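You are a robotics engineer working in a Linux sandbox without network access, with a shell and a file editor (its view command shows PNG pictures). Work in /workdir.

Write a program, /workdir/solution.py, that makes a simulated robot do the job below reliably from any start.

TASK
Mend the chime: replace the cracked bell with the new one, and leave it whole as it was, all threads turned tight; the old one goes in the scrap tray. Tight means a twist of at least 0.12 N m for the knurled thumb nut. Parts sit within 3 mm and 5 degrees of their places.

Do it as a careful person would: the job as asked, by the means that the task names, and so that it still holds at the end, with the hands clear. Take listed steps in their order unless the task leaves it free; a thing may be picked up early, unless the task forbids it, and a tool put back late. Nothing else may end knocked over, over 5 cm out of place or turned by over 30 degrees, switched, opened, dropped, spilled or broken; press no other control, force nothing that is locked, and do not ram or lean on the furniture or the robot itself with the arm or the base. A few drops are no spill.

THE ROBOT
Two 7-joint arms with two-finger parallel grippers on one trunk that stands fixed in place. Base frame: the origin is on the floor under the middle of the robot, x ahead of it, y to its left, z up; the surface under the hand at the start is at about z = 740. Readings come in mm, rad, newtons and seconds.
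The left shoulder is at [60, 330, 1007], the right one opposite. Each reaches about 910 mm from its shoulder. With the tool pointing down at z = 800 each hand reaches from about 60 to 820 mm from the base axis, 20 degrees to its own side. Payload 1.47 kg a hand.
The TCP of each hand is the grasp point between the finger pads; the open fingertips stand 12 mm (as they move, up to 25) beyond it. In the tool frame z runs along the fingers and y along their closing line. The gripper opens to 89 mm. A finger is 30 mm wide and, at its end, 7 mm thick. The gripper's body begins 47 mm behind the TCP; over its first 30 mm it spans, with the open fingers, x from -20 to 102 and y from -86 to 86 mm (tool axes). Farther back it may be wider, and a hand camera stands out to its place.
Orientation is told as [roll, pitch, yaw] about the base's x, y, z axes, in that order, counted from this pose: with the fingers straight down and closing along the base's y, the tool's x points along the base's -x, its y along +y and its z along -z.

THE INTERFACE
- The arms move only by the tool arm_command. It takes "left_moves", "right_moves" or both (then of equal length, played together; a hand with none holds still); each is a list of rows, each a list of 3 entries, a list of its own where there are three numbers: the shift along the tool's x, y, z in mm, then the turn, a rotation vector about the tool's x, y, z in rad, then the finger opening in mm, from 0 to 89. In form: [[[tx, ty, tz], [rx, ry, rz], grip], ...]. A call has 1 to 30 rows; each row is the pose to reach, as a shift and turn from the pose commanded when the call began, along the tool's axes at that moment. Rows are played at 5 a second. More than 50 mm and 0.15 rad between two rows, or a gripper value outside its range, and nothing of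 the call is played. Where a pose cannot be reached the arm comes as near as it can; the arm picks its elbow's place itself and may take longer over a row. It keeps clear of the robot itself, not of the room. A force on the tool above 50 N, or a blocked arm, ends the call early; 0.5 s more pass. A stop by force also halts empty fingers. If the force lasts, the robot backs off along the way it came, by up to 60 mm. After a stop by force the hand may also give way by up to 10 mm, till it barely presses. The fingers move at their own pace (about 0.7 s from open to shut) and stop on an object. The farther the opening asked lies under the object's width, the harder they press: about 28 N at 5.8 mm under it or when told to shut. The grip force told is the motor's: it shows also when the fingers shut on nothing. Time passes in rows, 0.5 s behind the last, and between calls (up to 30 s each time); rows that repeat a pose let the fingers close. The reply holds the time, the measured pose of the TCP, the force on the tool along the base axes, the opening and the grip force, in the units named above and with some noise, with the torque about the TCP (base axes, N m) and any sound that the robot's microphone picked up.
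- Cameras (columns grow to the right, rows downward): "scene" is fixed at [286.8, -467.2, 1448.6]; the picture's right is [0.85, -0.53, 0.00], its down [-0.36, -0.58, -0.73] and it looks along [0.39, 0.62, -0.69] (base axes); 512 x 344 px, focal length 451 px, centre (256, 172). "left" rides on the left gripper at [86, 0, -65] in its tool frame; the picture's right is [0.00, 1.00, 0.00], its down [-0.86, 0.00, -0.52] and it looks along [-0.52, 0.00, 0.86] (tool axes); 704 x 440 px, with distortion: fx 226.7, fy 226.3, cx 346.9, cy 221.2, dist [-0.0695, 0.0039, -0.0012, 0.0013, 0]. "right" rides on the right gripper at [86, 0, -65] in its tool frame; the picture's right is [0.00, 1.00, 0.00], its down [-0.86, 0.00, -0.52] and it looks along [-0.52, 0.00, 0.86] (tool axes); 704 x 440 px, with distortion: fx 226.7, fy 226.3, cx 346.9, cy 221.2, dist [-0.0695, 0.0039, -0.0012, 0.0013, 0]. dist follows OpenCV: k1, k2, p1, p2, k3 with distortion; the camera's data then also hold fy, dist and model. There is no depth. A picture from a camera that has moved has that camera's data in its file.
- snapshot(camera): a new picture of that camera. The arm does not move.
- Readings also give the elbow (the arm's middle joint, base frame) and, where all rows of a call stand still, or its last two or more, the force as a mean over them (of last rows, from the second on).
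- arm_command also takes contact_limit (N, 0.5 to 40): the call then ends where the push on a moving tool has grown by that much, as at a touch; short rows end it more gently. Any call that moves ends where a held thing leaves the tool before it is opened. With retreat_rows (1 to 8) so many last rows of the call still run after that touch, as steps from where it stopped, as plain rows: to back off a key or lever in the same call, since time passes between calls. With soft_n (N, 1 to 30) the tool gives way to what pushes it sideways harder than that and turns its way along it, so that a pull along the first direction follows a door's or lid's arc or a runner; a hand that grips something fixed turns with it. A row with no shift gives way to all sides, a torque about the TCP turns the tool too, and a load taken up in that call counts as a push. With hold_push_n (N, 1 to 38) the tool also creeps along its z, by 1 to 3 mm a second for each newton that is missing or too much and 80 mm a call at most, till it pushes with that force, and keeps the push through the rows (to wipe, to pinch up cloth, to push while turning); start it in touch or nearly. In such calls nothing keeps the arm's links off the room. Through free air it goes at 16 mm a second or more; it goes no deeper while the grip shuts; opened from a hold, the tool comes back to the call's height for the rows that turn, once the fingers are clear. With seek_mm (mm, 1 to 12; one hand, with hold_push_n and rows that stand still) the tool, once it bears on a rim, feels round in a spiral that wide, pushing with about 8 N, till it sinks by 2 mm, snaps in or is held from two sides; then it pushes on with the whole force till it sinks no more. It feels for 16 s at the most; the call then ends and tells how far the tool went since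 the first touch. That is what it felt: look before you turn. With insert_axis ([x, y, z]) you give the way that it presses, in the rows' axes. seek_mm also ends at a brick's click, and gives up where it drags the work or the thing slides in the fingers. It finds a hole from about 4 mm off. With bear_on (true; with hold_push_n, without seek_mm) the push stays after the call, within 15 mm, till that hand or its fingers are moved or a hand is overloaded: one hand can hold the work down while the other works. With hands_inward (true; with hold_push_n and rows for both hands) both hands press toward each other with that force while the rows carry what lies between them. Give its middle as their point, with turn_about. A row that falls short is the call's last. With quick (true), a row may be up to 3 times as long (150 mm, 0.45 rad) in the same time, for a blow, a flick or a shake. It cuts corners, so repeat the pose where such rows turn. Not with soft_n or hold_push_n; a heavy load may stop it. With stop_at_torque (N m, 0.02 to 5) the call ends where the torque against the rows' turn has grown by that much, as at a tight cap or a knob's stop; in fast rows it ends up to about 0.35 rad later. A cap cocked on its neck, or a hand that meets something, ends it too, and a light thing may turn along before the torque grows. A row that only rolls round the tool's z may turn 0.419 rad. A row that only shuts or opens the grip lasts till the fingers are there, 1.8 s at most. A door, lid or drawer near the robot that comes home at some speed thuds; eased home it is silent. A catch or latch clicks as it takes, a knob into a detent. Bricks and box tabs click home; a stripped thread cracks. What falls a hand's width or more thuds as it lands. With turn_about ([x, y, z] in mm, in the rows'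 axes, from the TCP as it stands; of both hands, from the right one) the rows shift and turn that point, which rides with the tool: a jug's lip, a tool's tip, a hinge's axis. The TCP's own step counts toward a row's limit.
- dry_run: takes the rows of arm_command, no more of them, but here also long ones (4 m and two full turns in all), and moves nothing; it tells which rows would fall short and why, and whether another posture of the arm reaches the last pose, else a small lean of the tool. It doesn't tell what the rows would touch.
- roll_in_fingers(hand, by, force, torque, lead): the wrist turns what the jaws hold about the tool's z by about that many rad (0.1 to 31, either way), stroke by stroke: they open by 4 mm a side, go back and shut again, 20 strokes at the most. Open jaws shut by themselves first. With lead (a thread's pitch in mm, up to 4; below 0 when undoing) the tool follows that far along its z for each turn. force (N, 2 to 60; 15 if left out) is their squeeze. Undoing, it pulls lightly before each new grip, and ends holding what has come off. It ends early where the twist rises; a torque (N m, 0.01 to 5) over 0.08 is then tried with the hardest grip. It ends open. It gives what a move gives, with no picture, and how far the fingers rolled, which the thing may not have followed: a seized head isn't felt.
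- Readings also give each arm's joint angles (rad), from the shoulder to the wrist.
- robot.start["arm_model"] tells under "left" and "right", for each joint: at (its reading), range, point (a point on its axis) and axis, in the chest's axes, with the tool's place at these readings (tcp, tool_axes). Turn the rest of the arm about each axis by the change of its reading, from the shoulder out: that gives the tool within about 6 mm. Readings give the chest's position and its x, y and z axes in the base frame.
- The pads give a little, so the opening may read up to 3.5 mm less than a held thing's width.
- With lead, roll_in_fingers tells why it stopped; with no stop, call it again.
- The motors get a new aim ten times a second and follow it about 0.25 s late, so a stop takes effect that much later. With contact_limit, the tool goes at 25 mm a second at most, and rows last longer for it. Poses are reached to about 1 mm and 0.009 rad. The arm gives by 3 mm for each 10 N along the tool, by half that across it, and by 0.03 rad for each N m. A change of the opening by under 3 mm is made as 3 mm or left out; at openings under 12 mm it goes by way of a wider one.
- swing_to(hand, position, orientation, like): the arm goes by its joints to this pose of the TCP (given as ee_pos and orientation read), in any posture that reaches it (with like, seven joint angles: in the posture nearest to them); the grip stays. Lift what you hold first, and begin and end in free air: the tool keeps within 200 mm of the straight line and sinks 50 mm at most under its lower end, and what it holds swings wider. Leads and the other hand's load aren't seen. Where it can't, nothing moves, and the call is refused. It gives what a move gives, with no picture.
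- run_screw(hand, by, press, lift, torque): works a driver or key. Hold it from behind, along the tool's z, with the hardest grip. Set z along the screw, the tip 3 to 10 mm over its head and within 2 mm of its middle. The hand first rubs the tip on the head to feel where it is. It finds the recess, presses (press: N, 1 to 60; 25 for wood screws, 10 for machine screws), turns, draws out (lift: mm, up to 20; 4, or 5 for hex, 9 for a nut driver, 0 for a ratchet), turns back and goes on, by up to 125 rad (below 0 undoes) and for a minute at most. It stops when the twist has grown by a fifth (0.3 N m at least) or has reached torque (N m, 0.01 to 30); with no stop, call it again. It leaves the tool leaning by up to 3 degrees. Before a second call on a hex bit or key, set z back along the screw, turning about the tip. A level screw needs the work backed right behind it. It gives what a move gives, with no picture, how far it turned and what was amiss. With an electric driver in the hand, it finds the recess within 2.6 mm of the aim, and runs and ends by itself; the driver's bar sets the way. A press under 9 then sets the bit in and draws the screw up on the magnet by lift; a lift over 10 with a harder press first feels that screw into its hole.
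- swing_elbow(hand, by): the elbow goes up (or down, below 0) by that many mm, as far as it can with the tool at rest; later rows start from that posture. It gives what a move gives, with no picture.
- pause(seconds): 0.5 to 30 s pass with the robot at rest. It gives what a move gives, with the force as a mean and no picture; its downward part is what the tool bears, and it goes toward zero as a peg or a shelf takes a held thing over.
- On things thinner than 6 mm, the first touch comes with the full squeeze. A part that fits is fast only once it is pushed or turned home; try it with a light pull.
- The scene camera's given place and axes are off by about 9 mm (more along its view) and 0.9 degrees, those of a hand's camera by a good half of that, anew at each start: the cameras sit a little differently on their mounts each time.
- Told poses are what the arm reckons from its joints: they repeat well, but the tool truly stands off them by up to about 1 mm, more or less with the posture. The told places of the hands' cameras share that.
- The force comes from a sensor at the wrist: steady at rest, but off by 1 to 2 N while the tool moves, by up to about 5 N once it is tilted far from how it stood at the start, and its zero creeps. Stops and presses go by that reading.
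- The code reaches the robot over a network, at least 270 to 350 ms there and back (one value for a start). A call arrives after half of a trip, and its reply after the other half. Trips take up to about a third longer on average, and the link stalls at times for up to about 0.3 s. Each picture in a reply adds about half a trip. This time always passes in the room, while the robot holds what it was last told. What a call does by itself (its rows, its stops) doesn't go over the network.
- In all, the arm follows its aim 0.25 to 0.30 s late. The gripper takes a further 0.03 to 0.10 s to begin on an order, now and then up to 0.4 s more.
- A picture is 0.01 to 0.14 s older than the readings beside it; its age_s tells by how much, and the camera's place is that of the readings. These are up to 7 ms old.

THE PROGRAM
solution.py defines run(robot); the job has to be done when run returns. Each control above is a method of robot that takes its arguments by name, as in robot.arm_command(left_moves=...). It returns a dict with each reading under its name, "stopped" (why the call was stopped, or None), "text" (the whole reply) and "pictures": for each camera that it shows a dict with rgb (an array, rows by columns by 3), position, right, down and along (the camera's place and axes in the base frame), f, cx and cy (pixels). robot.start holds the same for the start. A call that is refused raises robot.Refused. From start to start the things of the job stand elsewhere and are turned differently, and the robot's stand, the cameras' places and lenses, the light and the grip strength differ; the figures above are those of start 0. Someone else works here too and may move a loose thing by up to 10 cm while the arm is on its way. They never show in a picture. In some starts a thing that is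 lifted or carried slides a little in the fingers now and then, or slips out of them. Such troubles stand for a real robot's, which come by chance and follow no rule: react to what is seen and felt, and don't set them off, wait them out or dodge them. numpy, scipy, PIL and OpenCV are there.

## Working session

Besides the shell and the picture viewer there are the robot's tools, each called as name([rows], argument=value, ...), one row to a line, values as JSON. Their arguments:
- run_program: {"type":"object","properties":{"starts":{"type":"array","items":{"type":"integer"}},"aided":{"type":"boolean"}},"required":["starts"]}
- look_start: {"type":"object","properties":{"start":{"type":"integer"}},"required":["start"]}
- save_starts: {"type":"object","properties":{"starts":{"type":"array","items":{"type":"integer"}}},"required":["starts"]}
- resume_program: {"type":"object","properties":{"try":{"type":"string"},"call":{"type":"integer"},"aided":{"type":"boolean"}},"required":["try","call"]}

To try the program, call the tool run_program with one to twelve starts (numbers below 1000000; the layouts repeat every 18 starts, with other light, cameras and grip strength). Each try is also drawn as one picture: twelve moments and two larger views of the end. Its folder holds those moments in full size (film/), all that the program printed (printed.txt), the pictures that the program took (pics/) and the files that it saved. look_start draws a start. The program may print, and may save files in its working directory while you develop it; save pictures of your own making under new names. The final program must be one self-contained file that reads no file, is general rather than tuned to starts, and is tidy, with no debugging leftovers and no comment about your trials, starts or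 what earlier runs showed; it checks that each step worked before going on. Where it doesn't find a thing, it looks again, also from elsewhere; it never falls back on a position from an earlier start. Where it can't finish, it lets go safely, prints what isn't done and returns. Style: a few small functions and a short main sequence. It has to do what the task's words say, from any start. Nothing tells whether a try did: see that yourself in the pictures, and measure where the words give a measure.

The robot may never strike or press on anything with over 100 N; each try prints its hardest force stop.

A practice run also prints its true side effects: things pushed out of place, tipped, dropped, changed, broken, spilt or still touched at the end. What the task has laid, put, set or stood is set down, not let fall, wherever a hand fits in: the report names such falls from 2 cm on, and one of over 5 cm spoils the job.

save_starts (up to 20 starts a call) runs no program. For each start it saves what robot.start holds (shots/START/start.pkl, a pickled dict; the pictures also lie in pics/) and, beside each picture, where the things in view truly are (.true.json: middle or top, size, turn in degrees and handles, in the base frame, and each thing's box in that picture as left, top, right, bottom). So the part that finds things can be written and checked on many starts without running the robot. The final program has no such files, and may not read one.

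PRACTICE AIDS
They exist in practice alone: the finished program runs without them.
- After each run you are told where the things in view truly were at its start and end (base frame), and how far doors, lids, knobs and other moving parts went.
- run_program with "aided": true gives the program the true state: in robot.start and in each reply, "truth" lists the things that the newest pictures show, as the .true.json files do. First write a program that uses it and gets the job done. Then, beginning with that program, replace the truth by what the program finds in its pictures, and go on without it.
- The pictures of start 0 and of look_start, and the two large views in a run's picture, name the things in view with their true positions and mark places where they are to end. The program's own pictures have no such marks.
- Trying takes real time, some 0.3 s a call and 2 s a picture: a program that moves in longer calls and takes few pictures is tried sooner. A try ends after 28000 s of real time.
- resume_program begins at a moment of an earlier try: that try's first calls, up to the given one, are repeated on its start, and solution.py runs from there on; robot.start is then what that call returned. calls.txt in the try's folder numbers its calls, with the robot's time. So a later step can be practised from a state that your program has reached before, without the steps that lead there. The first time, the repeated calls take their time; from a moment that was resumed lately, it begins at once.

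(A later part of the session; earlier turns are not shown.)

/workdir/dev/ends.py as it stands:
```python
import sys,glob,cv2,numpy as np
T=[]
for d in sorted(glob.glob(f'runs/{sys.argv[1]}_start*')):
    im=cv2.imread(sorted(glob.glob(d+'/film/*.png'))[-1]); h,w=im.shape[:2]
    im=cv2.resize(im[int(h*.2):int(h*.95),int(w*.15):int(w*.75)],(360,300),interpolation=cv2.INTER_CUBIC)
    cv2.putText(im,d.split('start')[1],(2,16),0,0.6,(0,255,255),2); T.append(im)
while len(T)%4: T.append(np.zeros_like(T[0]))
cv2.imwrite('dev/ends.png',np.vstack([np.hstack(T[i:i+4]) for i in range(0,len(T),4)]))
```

run_program(starts=[2000,2001,2002,2003,2004,2005,2006,2007,2008,2009,2010,2011])

```text
start 2000: the program ran to its end; ended at 977 s after 399 calls; force stops 0; side effects: none; picture: runs/049_start2000/film.png
truly, at the start (base frame, mm): largest bell middle [620.0, 40.0, 773.0], turned -90.0 degrees; second largest bell middle [620.0, 40.0, 797.0], turned -90.0 degrees; middle bell middle [620.0, 40.0, 821.0], turned -90.0 degrees; new bell middle [494.0, 21.0, 751.0], turned 68.0 degrees; smallest bell middle [620.0, 40.0, 869.0], turned -90.0 degrees; knurled thumb nut middle [620.0, 40.0, 893.0], turned -90.0 degrees; cracked bell middle [620.0, 40.0, 845.0], turned -90.0 degrees; scrap top [680.0, 260.0, 744.0], turned -90.0 degrees; fly arbor middle [493.0, -348.0, 777.0], turned -90.0 degrees; pin wheel middle [555.0, -383.0, 777.0], turned -90.0 degrees; warning wheel middle [493.0, -418.0, 777.0], turned -90.0 degrees; bell stand middle [620.0, 40.0, 820.0], turned -90.0 degrees; strike train block middle [525.0, -405.0, 748.0], turned -90.0 degrees; great wheel middle [555.0, -453.0, 777.0], turned -90.0 degrees; scrap tray middle [680.0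, 260.0, 752.0], turned -90.0 degrees
truly, at the end (base frame, mm): largest bell middle [620.0, 40.0, 773.0], turned -90.0 degrees; second largest bell middle [620.0, 40.0, 797.0], turned -90.0 degrees; middle bell middle [620.0, 40.0, 821.0], turned -90.0 degrees; new bell middle [620.0, 40.0, 845.0], turned 70.0 degrees; smallest bell middle [620.0, 40.0, 869.0], turned -64.0 degrees; red fibre collet middle [620.0, 40.0, 882.0], turned -84.0 degrees; knurled thumb nut middle [620.0, 40.0, 893.0], turned 29.0 degrees; cracked bell middle [683.0, 262.0, 755.0], turned -69.0 degrees; scrap top [680.0, 260.0, 744.0], turned -90.0 degrees; fly arbor middle [493.0, -348.0, 777.0], turned -90.0 degrees; scrap tray middle [680.0, 260.0, 752.0], turned -90.0 degrees; pin wheel middle [555.0, -383.0, 777.0], turned -90.0 degrees; warning wheel middle [493.0, -418.0, 777.0], turned -90.0 degrees; bell stand middle [620.0, 40.0, 820.0], turned -90.0 degrees; strike train block middle [525.0, -405.0, 748.0], turned -90.0 degrees; great wheel middle [555.0, -453.0, 777.0], turned -90.0 degrees

start 2001: the program ran to its end; ended at 908 s after 341 calls; force stops 0; side effects: none; picture: runs/049_start2001/film.png
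truly, at the start (base frame, mm): largest bell middle [670.0, -10.0, 773.0], turned -90.0 degrees; second largest bell middle [670.0, -10.0, 797.0], turned -90.0 degrees; middle bell middle [670.0, -10.0, 821.0], turned -90.0 degrees; new bell middle [584.0, -142.0, 751.0], turned -175.0 degrees; smallest bell middle [670.0, -10.0, 869.0], turned -90.0 degrees; knurled thumb nut middle [670.0, -10.0, 893.0], turned -90.0 degrees; cracked bell middle [670.0, -10.0, 845.0], turned -90.0 degrees; scrap top [730.0, 210.0, 744.0], turned -90.0 degrees; fly arbor middle [543.0, -398.0, 777.0], turned -90.0 degrees; warning wheel middle [543.0, -468.0, 777.0], turned -90.0 degrees; pin wheel middle [605.0, -433.0, 777.0], turned -90.0 degrees; strike train block middle [575.0, -455.0, 748.0], turned -90.0 degrees; great wheel middle [605.0, -503.0, 777.0], turned -90.0 degrees
truly, at the end (base frame, mm): largest bell middle [670.0, -10.0, 773.0], turned -90.0 degrees; second largest bell middle [670.0, -10.0, 797.0], turned -90.0 degrees; middle bell middle [670.0, -10.0, 821.0], turned -90.0 degrees; new bell middle [670.0, -11.0, 845.0], turned -163.0 degrees; smallest bell middle [670.0, -11.0, 869.0], turned -89.0 degrees; red fibre collet middle [670.0, -11.0, 882.0], turned -89.0 degrees; knurled thumb nut middle [670.0, -10.0, 893.0], turned 32.0 degrees; cracked bell middle [733.0, 211.0, 755.0], turned -71.0 degrees; scrap top [730.0, 210.0, 744.0], turned -90.0 degrees; fly arbor middle [543.0, -398.0, 777.0], turned -90.0 degrees; scrap tray middle [730.0, 210.0, 752.0], turned -90.0 degrees; warning wheel middle [543.0, -468.0, 777.0], turned -90.0 degrees; pin wheel middle [605.0, -433.0, 777.0], turned -90.0 degrees; bell stand middle [670.0, -10.0, 820.0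], turned -90.0 degrees; strike train block middle [575.0, -455.0, 748.0], turned -90.0 degrees; great wheel middle [605.0, -503.0, 777.0], turned -90.0 degrees

start 2002: the program ran to its end; ended at 1024 s after 399 calls; force stops 0; side effects: none; picture: runs/049_start2002/film.png
truly, at the start (base frame, mm): largest bell middle [620.0, 40.0, 773.0], turned -90.0 degrees; second largest bell middle [620.0, 40.0, 797.0], turned -90.0 degrees; middle bell middle [620.0, 40.0, 821.0], turned -90.0 degrees; new bell middle [466.0, -32.0, 751.0], turned 38.0 degrees; smallest bell middle [620.0, 40.0, 869.0], turned -90.0 degrees; red fibre collet middle [620.0, 40.0, 883.0], turned -90.0 degrees; knurled thumb nut middle [620.0, 40.0, 893.0], turned -90.0 degrees; cracked bell middle [620.0, 40.0, 845.0], turned -90.0 degrees; scrap top [680.0, 260.0, 744.0], turned -90.0 degrees; fly arbor middle [493.0, -348.0, 777.0], turned -90.0 degrees; bell stand middle [620.0, 40.0, 820.0], turned -90.0 degrees; scrap tray middle [680.0, 260.0, 752.0], turned -90.0 degrees; warning wheel middle [493.0, -418.0, 777.0], turned -90.0 degrees
truly, at the end (base frame, mm): largest bell middle [620.0, 40.0, 773.0], turned -90.0 degrees; second largest bell middle [620.0, 40.0, 797.0], turned -90.0 degrees; middle bell middle [620.0, 40.0, 821.0], turned -90.0 degrees; new bell middle [619.0, 40.0, 845.0], turned 52.0 degrees; smallest bell middle [619.0, 40.0, 869.0], turned -90.0 degrees; red fibre collet middle [619.0, 40.0, 882.0], turned -90.0 degrees; knurled thumb nut middle [620.0, 40.0, 893.0], turned 32.0 degrees; cracked bell middle [683.0, 262.0, 755.0], turned -68.0 degrees; scrap top [680.0, 260.0, 744.0], turned -90.0 degrees; scrap tray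 middle [680.0, 260.0, 752.0], turned -90.0 degrees; bell stand middle [620.0, 40.0, 820.0], turned -90.0 degrees; fly arbor middle [493.0, -348.0, 777.0], turned -90.0 degrees; warning wheel middle [493.0, -418.0, 777.0], turned -90.0 degrees

start 2003: the program ran to its end; ended at 980 s after 382 calls; force stops 0; side effects: none; picture: runs/049_start2003/film.png
truly, at the start (base frame, mm): largest bell middle [620.0, 40.0, 773.0], turned -90.0 degrees; second largest bell middle [620.0, 40.0, 797.0], turned -90.0 degrees; middle bell middle [620.0, 40.0, 821.0], turned -90.0 degrees; new bell middle [594.0, -195.0, 751.0], turned 29.0 degrees; smallest bell middle [620.0, 40.0, 869.0], turned -90.0 degrees; red fibre collet middle [620.0, 40.0, 883.0], turned -90.0 degrees; knurled thumb nut middle [620.0, 40.0, 893.0], turned -90.0 degrees; cracked bell middle [620.0, 40.0, 845.0], turned -90.0 degrees; scrap top [680.0, 260.0, 744.0], turned -90.0 degrees; fly arbor middle [493.0, -348.0, 777.0], turned -90.0 degrees; warning wheel middle [493.0, -418.0, 777.0], turned -90.0 degrees; pin wheel middle [555.0, -383.0, 777.0], turned -90.0 degrees
truly, at the end (base frame, mm): largest bell middle [620.0, 40.0, 773.0], turned -90.0 degrees; second largest bell middle [620.0, 40.0, 797.0], turned -90.0 degrees; middle bell middle [620.0, 40.0, 821.0], turned -90.0 degrees; new bell middle [620.0, 40.0, 845.0], turned 72.0 degrees; smallest bell middle [620.0, 40.0, 869.0], turned -113.0 degrees; red fibre collet middle [620.0, 40.0, 882.0], turned -89.0 degrees; knurled thumb nut middle [620.0, 40.0, 893.0], turned -15.0 degrees; cracked bell middle [682.0, 262.0, 755.0], turned -69.0 degrees; scrap top [680.0, 260.0, 744.0], turned -90.0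 degrees; scrap tray middle [680.0, 260.0, 752.0], turned -90.0 degrees; fly arbor middle [493.0, -348.0, 777.0], turned -90.0 degrees; bell stand middle [620.0, 40.0, 820.0], turned -90.0 degrees; warning wheel middle [493.0, -418.0, 777.0], turned -90.0 degrees; pin wheel middle [555.0, -383.0, 777.0], turned -90.0 degrees

start 2004: the program ran to its end; ended at 1049 s after 432 calls; force stops 0; side effects: none; picture: runs/049_start2004/film.png
truly, at the start (base frame, mm): largest bell middle [620.0, 40.0, 773.0], turned -90.0 degrees; second largest bell middle [620.0, 40.0, 797.0], turned -90.0 degrees; middle bell middle [620.0, 40.0, 821.0], turned -90.0 degrees; new bell middle [656.0, -148.0, 751.0], turned -47.0 degrees; smallest bell middle [620.0, 40.0, 869.0], turned -90.0 degrees; red fibre collet middle [620.0, 40.0, 883.0], turned -90.0 degrees; knurled thumb nut middle [620.0, 40.0, 893.0], turned -90.0 degrees; cracked bell middle [620.0, 40.0, 845.0], turned -90.0 degrees; scrap top [680.0, 260.0, 744.0], turned -90.0 degrees; fly arbor middle [493.0, -348.0, 777.0], turned -90.0 degrees; bell stand middle [620.0, 40.0, 820.0], turned -90.0 degrees; pin wheel middle [555.0, -383.0, 777.0], turned -90.0 degrees; warning wheel middle [493.0, -418.0, 777.0], turned -90.0 degrees; strike train block middle [525.0, -405.0, 748.0], turned -90.0 degrees
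truly, at the end (base frame, mm): largest bell middle [620.0, 40.0, 773.0], turned -90.0 degrees; second largest bell middle [620.0, 40.0, 797.0], turned -90.0 degrees; middle bell middle [620.0, 40.0, 821.0], turned -90.0 degrees; new bell middle [620.0, 40.0, 845.0], turned -18.0 degrees; smallest bell middle [620.0, 40.0, 869.0], turned -107.0 degrees; red fibre collet middle [620.0, 40.0, 882.0], turned 67.0 degrees; knurled thumb nut middle [620.0, 40.0, 893.0], turned -30.0 degrees; cracked bell middle [683.0, 262.0, 755.0], turned -69.0 degrees; scrap top [680.0, 260.0, 744.0], turned -90.0 degrees; scrap tray middle [680.0, 260.0, 752.0], turned -90.0 degrees; fly arbor middle [493.0, -348.0, 777.0], turned -90.0 degrees; bell stand middle [620.0, 40.0, 820.0], turned -90.0 degrees; pin wheel middle [555.0, -383.0, 777.0], turned -90.0 degrees; warning wheel middle [493.0, -418.0, 777.0], turned -90.0 degrees; strike train block middle [525.0, -405.0, 748.0], turned -90.0 degrees

start 2005: the program ran to its end; ended at 1146 s after 455 calls; force stops 0; side effects: none; picture: runs/049_start2005/film.png
truly, at the start (base frame, mm): largest bell middle [620.0, 40.0, 773.0], turned -90.0 degrees; second largest bell middle [620.0, 40.0, 797.0], turned -90.0 degrees; middle bell middle [620.0, 40.0, 821.0], turned -90.0 degrees; new bell middle [664.0, -154.0, 751.0], turned 123.0 degrees; smallest bell middle [620.0, 40.0, 869.0], turned -90.0 degrees; red fibre collet middle [620.0, 40.0, 883.0], turned -90.0 degrees; knurled thumb nut middle [620.0, 40.0, 893.0], turned -90.0 degrees; cracked bell middle [620.0, 40.0, 845.0], turned -90.0 degrees; scrap top [680.0, 260.0, 744.0], turned -90.0 degrees; fly arbor middle [493.0, -348.0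, 777.0], turned -90.0 degrees; bell stand middle [620.0, 40.0, 820.0], turned -90.0 degrees
truly, at the end (base frame, mm): largest bell middle [620.0, 40.0, 773.0], turned -90.0 degrees; second largest bell middle [620.0, 40.0, 797.0], turned -90.0 degrees; middle bell middle [620.0, 40.0, 821.0], turned -90.0 degrees; new bell middle [620.0, 40.0, 845.0], turned 149.0 degrees; smallest bell middle [620.0, 40.0, 869.0], turned -90.0 degrees; red fibre collet middle [620.0, 40.0, 882.0], turned -90.0 degrees; knurled thumb nut middle [620.0, 40.0, 893.0], turned -86.0 degrees; cracked bell middle [683.0, 271.0, 755.0], turned -68.0 degrees; scrap top [682.0, 269.0, 744.0], turned -93.0 degrees; scrap tray middle [682.0, 269.0, 752.0], turned -93.0 degrees; bell stand middle [620.0, 40.0, 820.0], turned -90.0 degrees; fly arbor middle [493.0, -348.0, 777.0], turned -90.0 degrees

start 2006: the program ran to its end; ended at 970 s after 380 calls; force stops 0; side effects: none; picture: runs/049_start2006/film.png
truly, at the start (base frame, mm): largest bell middle [670.0, -10.0, 773.0], turned -90.0 degrees; second largest bell middle [670.0, -10.0, 797.0], turned -90.0 degrees; middle bell middle [670.0, -10.0, 821.0], turned -90.0 degrees; new bell middle [638.0, -199.0, 751.0], turned 130.0 degrees; smallest bell middle [670.0, -10.0, 869.0], turned -90.0 degrees; red fibre collet middle [670.0, -10.0, 883.0], turned -90.0 degrees; knurled thumb nut middle [670.0, -10.0, 893.0], turned -90.0 degrees; cracked bell middle [670.0, -10.0, 845.0], turned -90.0 degrees; scrap top [730.0, 210.0, 744.0], turned -90.0 degrees; scrap tray middle [730.0, 210.0, 752.0], turned -90.0 degrees
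truly, at the end (base frame, mm): largest bell middle [670.0, -10.0, 773.0], turned -90.0 degrees; second largest bell middle [670.0, -10.0, 797.0], turned -90.0 degrees; middle bell middle [670.0, -10.0, 821.0], turned -90.0 degrees; new bell middle [670.0, -10.0, 845.0], turned 153.0 degrees; smallest bell middle [670.0, -11.0, 869.0], turned -90.0 degrees; red fibre collet middle [670.0, -11.0, 882.0], turned -90.0 degrees; knurled thumb nut middle [670.0, -10.0, 893.0], turned -15.0 degrees; cracked bell middle [733.0, 211.0, 755.0], turned -70.0 degrees; scrap top [730.0, 210.0, 744.0], turned -90.0 degrees; scrap tray middle [730.0, 210.0, 752.0], turned -90.0 degrees; bell stand middle [670.0, -10.0, 820.0], turned -90.0 degrees

start 2007: the program ran to its end; ended at 919 s after 343 calls; force stops 0; side effects: none; picture: runs/049_start2007/film.png
truly, at the start (base frame, mm): largest bell middle [720.0, 90.0, 773.0], turned -90.0 degrees; second largest bell middle [720.0, 90.0, 797.0], turned -90.0 degrees; middle bell middle [720.0, 90.0, 821.0], turned -90.0 degrees; new bell middle [571.0, -147.0, 751.0], turned 105.0 degrees; smallest bell middle [720.0, 90.0, 869.0], turned -90.0 degrees; red fibre collet middle [720.0, 90.0, 883.0], turned -90.0 degrees; knurled thumb nut middle [720.0, 90.0, 893.0], turned -90.0 degrees; cracked bell middle [720.0, 90.0, 845.0], turned -90.0 degrees; scrap top [780.0, 310.0, 744.0], turned -90.0 degrees
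truly, at the end (base frame, mm): largest bell middle [720.0, 90.0, 773.0], turned -90.0 degrees; second largest bell middle [720.0, 90.0, 797.0], turned -90.0 degrees; middle bell middle [720.0, 90.0, 821.0], turned -90.0 degrees; new bell middle [720.0, 90.0, 845.0], turned 127.0 degrees; smallest bell middle [720.0, 90.0, 869.0], turned -79.0 degrees; red fibre collet middle [720.0, 90.0, 882.0], turned -97.0 degrees; knurled thumb nut middle [720.0, 90.0, 893.0], turned -27.0 degrees; cracked bell middle [782.0, 312.0, 755.0], turned -71.0 degrees; scrap top [780.0, 310.0, 744.0], turned -90.0 degrees; scrap tray middle [780.0, 310.0, 752.0], turned -90.0 degrees; bell stand middle [720.0, 90.0, 820.0], turned -90.0 degrees; chime leaflet middle [979.0, 182.0, 873.0], turned -91.0 degrees

start 2008: the program ran to its end; ended at 983 s after 388 calls; force stops 0; side effects: none; picture: runs/049_start2008/film.png
truly, at the start (base frame, mm): largest bell middle [670.0, -10.0, 773.0], turned -90.0 degrees; second largest bell middle [670.0, -10.0, 797.0], turned -90.0 degrees; middle bell middle [670.0, -10.0, 821.0], turned -90.0 degrees; new bell middle [606.0, -181.0, 751.0], turned -55.0 degrees; smallest bell middle [670.0, -10.0, 869.0], turned -90.0 degrees; knurled thumb nut middle [670.0, -10.0, 893.0], turned -90.0 degrees; cracked bell middle [670.0, -10.0, 845.0], turned -90.0 degrees; scrap top [730.0, 210.0, 744.0], turned -90.0 degrees
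truly, at the end (base frame, mm): largest bell middle [670.0, -10.0, 773.0], turned -90.0 degrees; second largest bell middle [670.0, -10.0, 797.0], turned -90.0 degrees; middle bell middle [670.0, -10.0, 821.0], turned -90.0 degrees; new bell middle [670.0, -10.0, 845.0], turned -34.0 degrees; smallest bell middle [670.0, -10.0, 869.0], turned -90.0 degrees; red fibre collet middle [670.0, -10.0, 882.0], turned -89.0 degrees; knurled thumb nut middle [670.0, -10.0, 893.0], turned -15.0 degrees; cracked bell middle [733.0, 212.0, 755.0], turned -71.0 degrees; scrap top [730.0, 210.0, 744.0], turned -90.0 degrees; scrap tray middle [730.0, 210.0, 752.0], turned -90.0 degrees; bell stand middle [670.0, -10.0, 820.0], turned -90.0 degrees

start 2009: the program ran to its end; ended at 934 s after 357 calls; force stops 0; side effects: none; picture: runs/049_start2009/film.png
truly, at the start (base frame, mm): largest bell middle [670.0, 90.0, 773.0], turned -90.0 degrees; second largest bell middle [670.0, 90.0, 797.0], turned -90.0 degrees; middle bell middle [670.0, 90.0, 821.0], turned -90.0 degrees; new bell middle [657.0, -20.0, 751.0], turned 135.0 degrees; smallest bell middle [670.0, 90.0, 869.0], turned -90.0 degrees; red fibre collet middle [670.0, 90.0, 883.0], turned -90.0 degrees; knurled thumb nut middle [670.0, 90.0, 893.0], turned -90.0 degrees; cracked bell middle [670.0, 90.0, 845.0], turned -90.0 degrees; scrap top [730.0, 310.0, 744.0], turned -90.0 degrees; fly arbor middle [543.0, -298.0, 777.0], turned -90.0 degrees
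truly, at the end (base frame, mm): largest bell middle [670.0, 90.0, 773.0], turned -90.0 degrees; second largest bell middle [670.0, 90.0, 797.0], turned -90.0 degrees; middle bell middle [670.0, 90.0, 821.0], turned -90.0 degrees; new bell middle [670.0, 90.0, 845.0], turned 40.0 degrees; smallest bell middle [670.0, 90.0, 869.0], turned -90.0 degrees; red fibre collet middle [670.0, 90.0, 882.0], turned -90.0 degrees; knurled thumb nut middle [670.0, 90.0, 893.0], turned 5.0 degrees; cracked bell middle [733.0, 312.0, 755.0], turned -70.0 degrees; scrap top [730.0, 310.0, 744.0], turned -90.0 degrees; scrap tray middle [730.0, 310.0, 752.0], turned -90.0 degrees; bell stand middle [670.0, 90.0, 820.0], turned -90.0 degrees; fly arbor middle [543.0, -298.0, 777.0], turned -90.0 degrees

start 2010: the program ran to its end; ended at 928 s after 358 calls; force stops 0; side effects: none; picture: runs/049_start2010/film.png
truly, at the start (base frame, mm): largest bell middle [620.0, 40.0, 773.0], turned -90.0 degrees; second largest bell middle [620.0, 40.0, 797.0], turned -90.0 degrees; middle bell middle [620.0, 40.0, 821.0], turned -90.0 degrees; new bell middle [497.0, -48.0, 751.0], turned -47.0 degrees; smallest bell middle [620.0, 40.0, 869.0], turned -90.0 degrees; red fibre collet middle [620.0, 40.0, 883.0], turned -90.0 degrees; knurled thumb nut middle [620.0, 40.0, 893.0], turned -90.0 degrees; cracked bell middle [620.0, 40.0, 845.0], turned -90.0 degrees; scrap top [680.0, 260.0, 744.0], turned -90.0 degrees
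truly, at the end (base frame, mm): largest bell middle [620.0, 40.0, 773.0], turned -90.0 degrees; second largest bell middle [620.0, 40.0, 797.0], turned -90.0 degrees; middle bell middle [620.0, 40.0, 821.0], turned -90.0 degrees; new bell middle [620.0, 39.0, 845.0], turned -49.0 degrees; smallest bell middle [620.0, 40.0, 869.0], turned -90.0 degrees; red fibre collet middle [620.0, 39.0, 882.0], turned -90.0 degrees; knurled thumb nut middle [620.0, 40.0, 893.0], turned 26.0 degrees; cracked bell middle [683.0, 262.0, 755.0], turned -63.0 degrees; scrap top [680.0, 260.0, 744.0], turned -90.0 degrees; scrap tray middle [680.0, 260.0, 752.0], turned -90.0 degrees; bell stand middle [620.0, 40.0, 820.0], turned -90.0 degrees

start 2011: the program ran to its end; ended at 1012 s after 397 calls; force stops 0; side effects: none; picture: runs/049_start2011/film.png
truly, at the start (base frame, mm): largest bell middle [620.0, 40.0, 773.0], turned -90.0 degrees; second largest bell middle [620.0, 40.0, 797.0], turned -90.0 degrees; middle bell middle [620.0, 40.0, 821.0], turned -90.0 degrees; new bell middle [650.0, -83.0, 751.0], turned 65.0 degrees; smallest bell middle [620.0, 40.0, 869.0], turned -90.0 degrees; red fibre collet middle [620.0, 40.0, 883.0], turned -90.0 degrees; knurled thumb nut middle [620.0, 40.0, 893.0], turned -90.0 degrees; cracked bell middle [620.0, 40.0, 845.0], turned -90.0 degrees; scrap top [680.0, 260.0, 744.0], turned -90.0 degrees; fly arbor middle [493.0, -348.0, 777.0], turned -90.0 degrees
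truly, at the end (base frame, mm): largest bell middle [620.0, 40.0, 773.0], turned -90.0 degrees; second largest bell middle [620.0, 40.0, 797.0], turned -90.0 degrees; middle bell middle [620.0, 40.0, 821.0], turned -90.0 degrees; new bell middle [619.0, 40.0, 845.0], turned -44.0 degrees; smallest bell middle [620.0, 40.0, 869.0], turned -90.0 degrees; red fibre collet middle [620.0, 40.0, 882.0], turned -90.0 degrees; knurled thumb nut middle [620.0, 40.0, 893.0], turned -60.0 degrees; cracked bell middle [681.0, 261.0, 755.0], turned -69.0 degrees; scrap top [680.0, 260.0, 744.0], turned -90.0 degrees; scrap tray middle [680.0, 260.0, 752.0], turned -90.0 degrees; bell stand middle [620.0, 40.0, 820.0], turned -90.0 degrees; chime leaflet middle [863.0, 151.0, 873.0], turned -94.0 degrees; fly arbor middle [493.0, -348.0, 777.0], turned -90.0 degrees
```

```bash
cd /workdir; cat runs/049_*/printed.txt | head; python dev/ends.py 049; head -c 1200 runs/049_start2005/calls.txt; echo; cat dev/sheet.py; grep -c . runs/049_*/calls.txt
```

```text
1 2.5 s swing_to
2 4.7 s swing_to
3 6.1 s pause
4 6.6 s snapshot
5 9.2 s arm_command
6 10.6 s pause
7 11.0 s snapshot
8 16.1 s arm_command
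9 20.8 s arm_command
10 22.2 s pause
11 22.6 s snapshot
12 26.4 s arm_command
13 27.8 s pause
14 28.3 s snapshot
15 32.0 s arm_command
16 33.4 s pause
17 33.7 s snapshot
18 37.6 s arm_command
19 39.0 s pause
20 39.3 s snapshot
21 42.2 s arm_command
22 44.1 s arm_command
23 50.8 s arm_command
24 52.5 s arm_command
25 53.9 s arm_command
26 55.3 s pause
27 55.7 s snapshot
28 58.4 s arm_command
29 59.7 s arm_command
30 61.0 s arm_command
31 62.4 s arm_command
32 64.2 s arm_command
33 65.7 s arm_command
34 133.4 s roll_in_fingers
35 134.8 s arm_command
36 209.6 s roll_in_fingers
37 211.0 s arm_command
38 212.4 s arm_command
39 213.7 s arm_command
40 244.8 s roll_in_fingers
41 246.2 s arm_command
42 247.6 s pause
43 247.9 s snapshot
44 249.8 s arm_command
45 254.8 s arm_command
46 259.7 s arm_command
47 261.7 s arm_command
48 263.5 s arm_command
49 265.0 s arm_command
50 266.4 s pause
51 266.8 s snapshot
52 268.9 s arm_command
53 270.2 s pause
54 270.6 s snapshot
55 272.2 s arm_command
56 276.8 s arm_command
57 278.1 s pause
58 278.5 s snapshot
59 282
import sys,glob,cv2,numpy as np
d,a,b=sys.argv[1],int(sys.argv[2]),int(sys.argv[3])
fs=[f for f in sorted(glob.glob(f'runs/{d}/pics/*.png')) if not f.split('/')[-1].startswith('000')][a:b]
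T=[]
for f in fs:
    im=cv2.imread(f)[40:400,150:550]; im=cv2.resize(im,(110,99),interpolation=cv2.INTER_AREA)
    cv2.putText(im,f.split('/')[-1][:5],(2,12),0,0.45,(0,255,255),1); T.append(im)
while len(T)%14: T.append(np.zeros_like(T[0]))
cv2.imwrite('dev/sheet_%s.png'%d[-4:],np.vstack([np.hstack(T[i:i+14]) for i in range(0,len(T),14)]))
print(len(fs))
runs/049_start2000/calls.txt:399
runs/049_start2001/calls.txt:341
runs/049_start2002/calls.txt:399
runs/049_start2003/calls.txt:382
runs/049_start2004/calls.txt:432
runs/049_start2005/calls.txt:455
runs/049_start2006/calls.txt:380
runs/049_start2007/calls.txt:343
runs/049_start2008/calls.txt:388
runs/049_start2009/calls.txt:357
runs/049_start2010/calls.txt:358
runs/049_start2011/calls.txt:397
```

View /workdir/dev/ends.png

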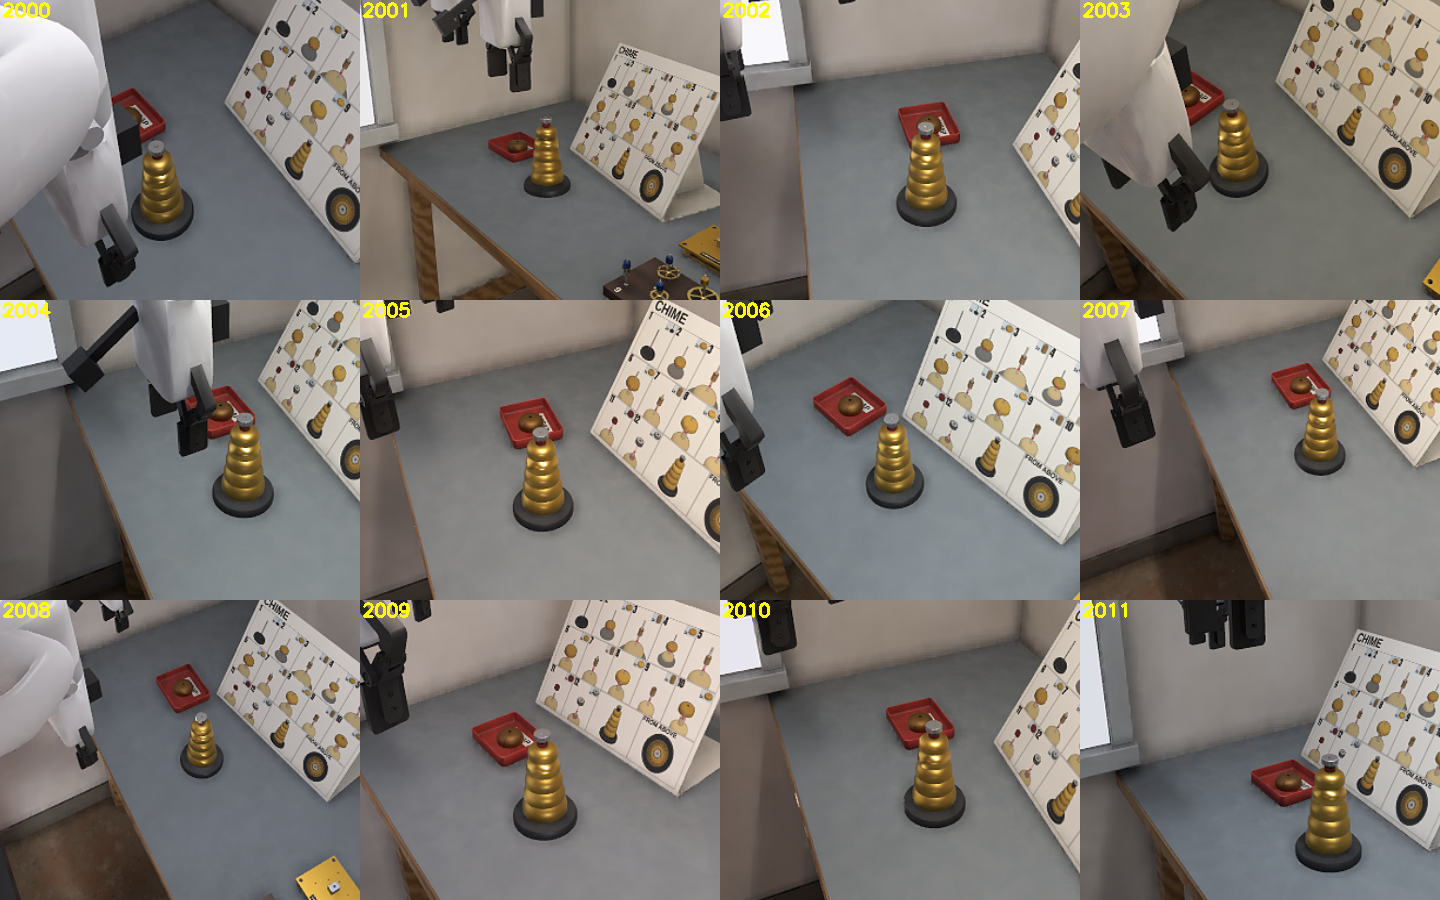

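```bash
cd /workdir; for s in 2000 2002 2004 2005 2009 2010 2011; do python dev/sheet.py 049_start$s 0 200; done
```

```text
83
87
92
96
75
75
81
```

View /workdir/dev/sheet_2005.png

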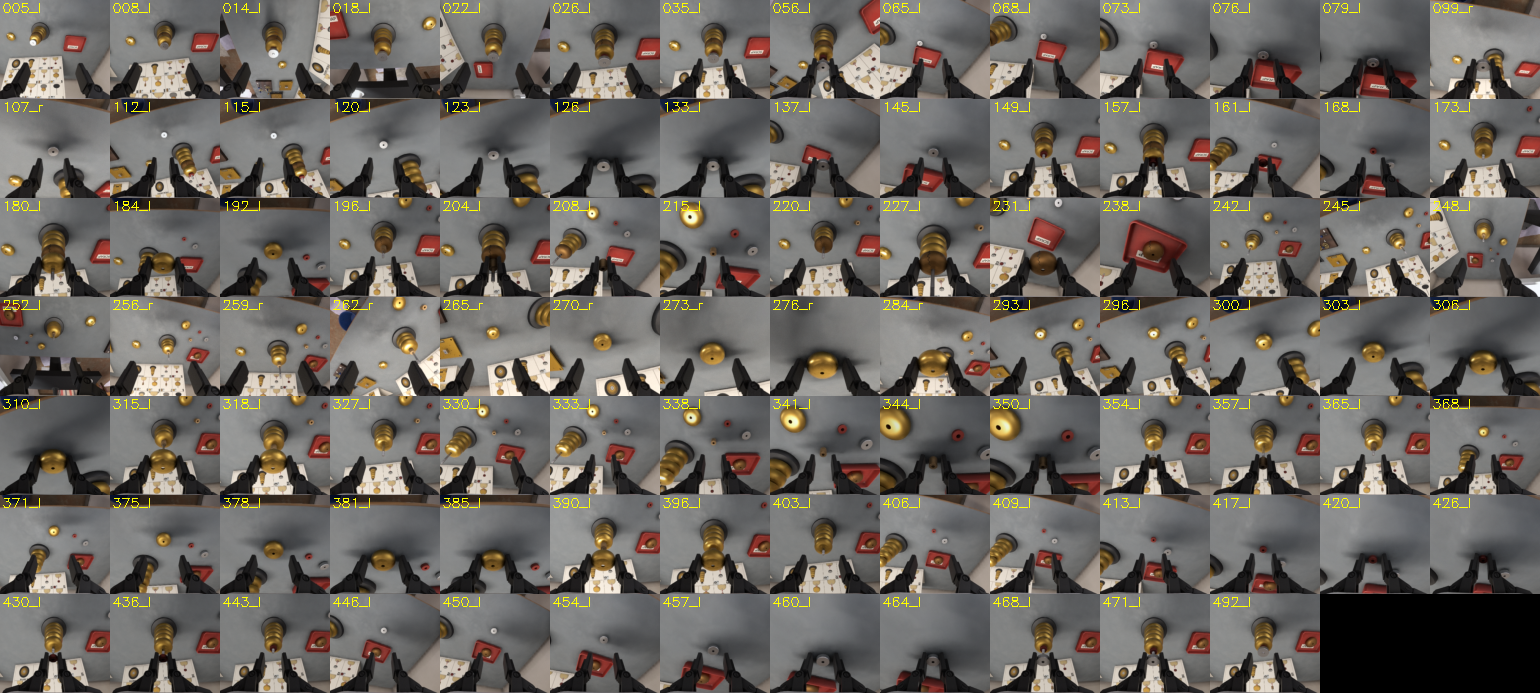

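```bash
cd /workdir; python - <<'E'
import cv2,glob,numpy as np
fs=[glob.glob(f'runs/049_start2005/pics/{n}_left.png')[0] for n in ('076','079')]
a=np.hstack([cv2.imread(f)[100:400,130:580] for f in fs])
cv2.imwrite('dev/z.png',a)
S=[cv2.imread(f'dev/sheet_{s}.png') for s in (2000,2002)]
cv2.imwrite('dev/z2.png',np.vstack(S))
S=[cv2.imread(f'dev/sheet_{s}.png') for s in (2004,2011)]
cv2.imwrite('dev/z3.png',np.vstack(S))
S=[cv2.imread(f'dev/sheet_{s}.png') for s in (2009,2010)]
cv2.imwrite('dev/z4.png',np.vstack(S))
E
```

```text
(no output)
```

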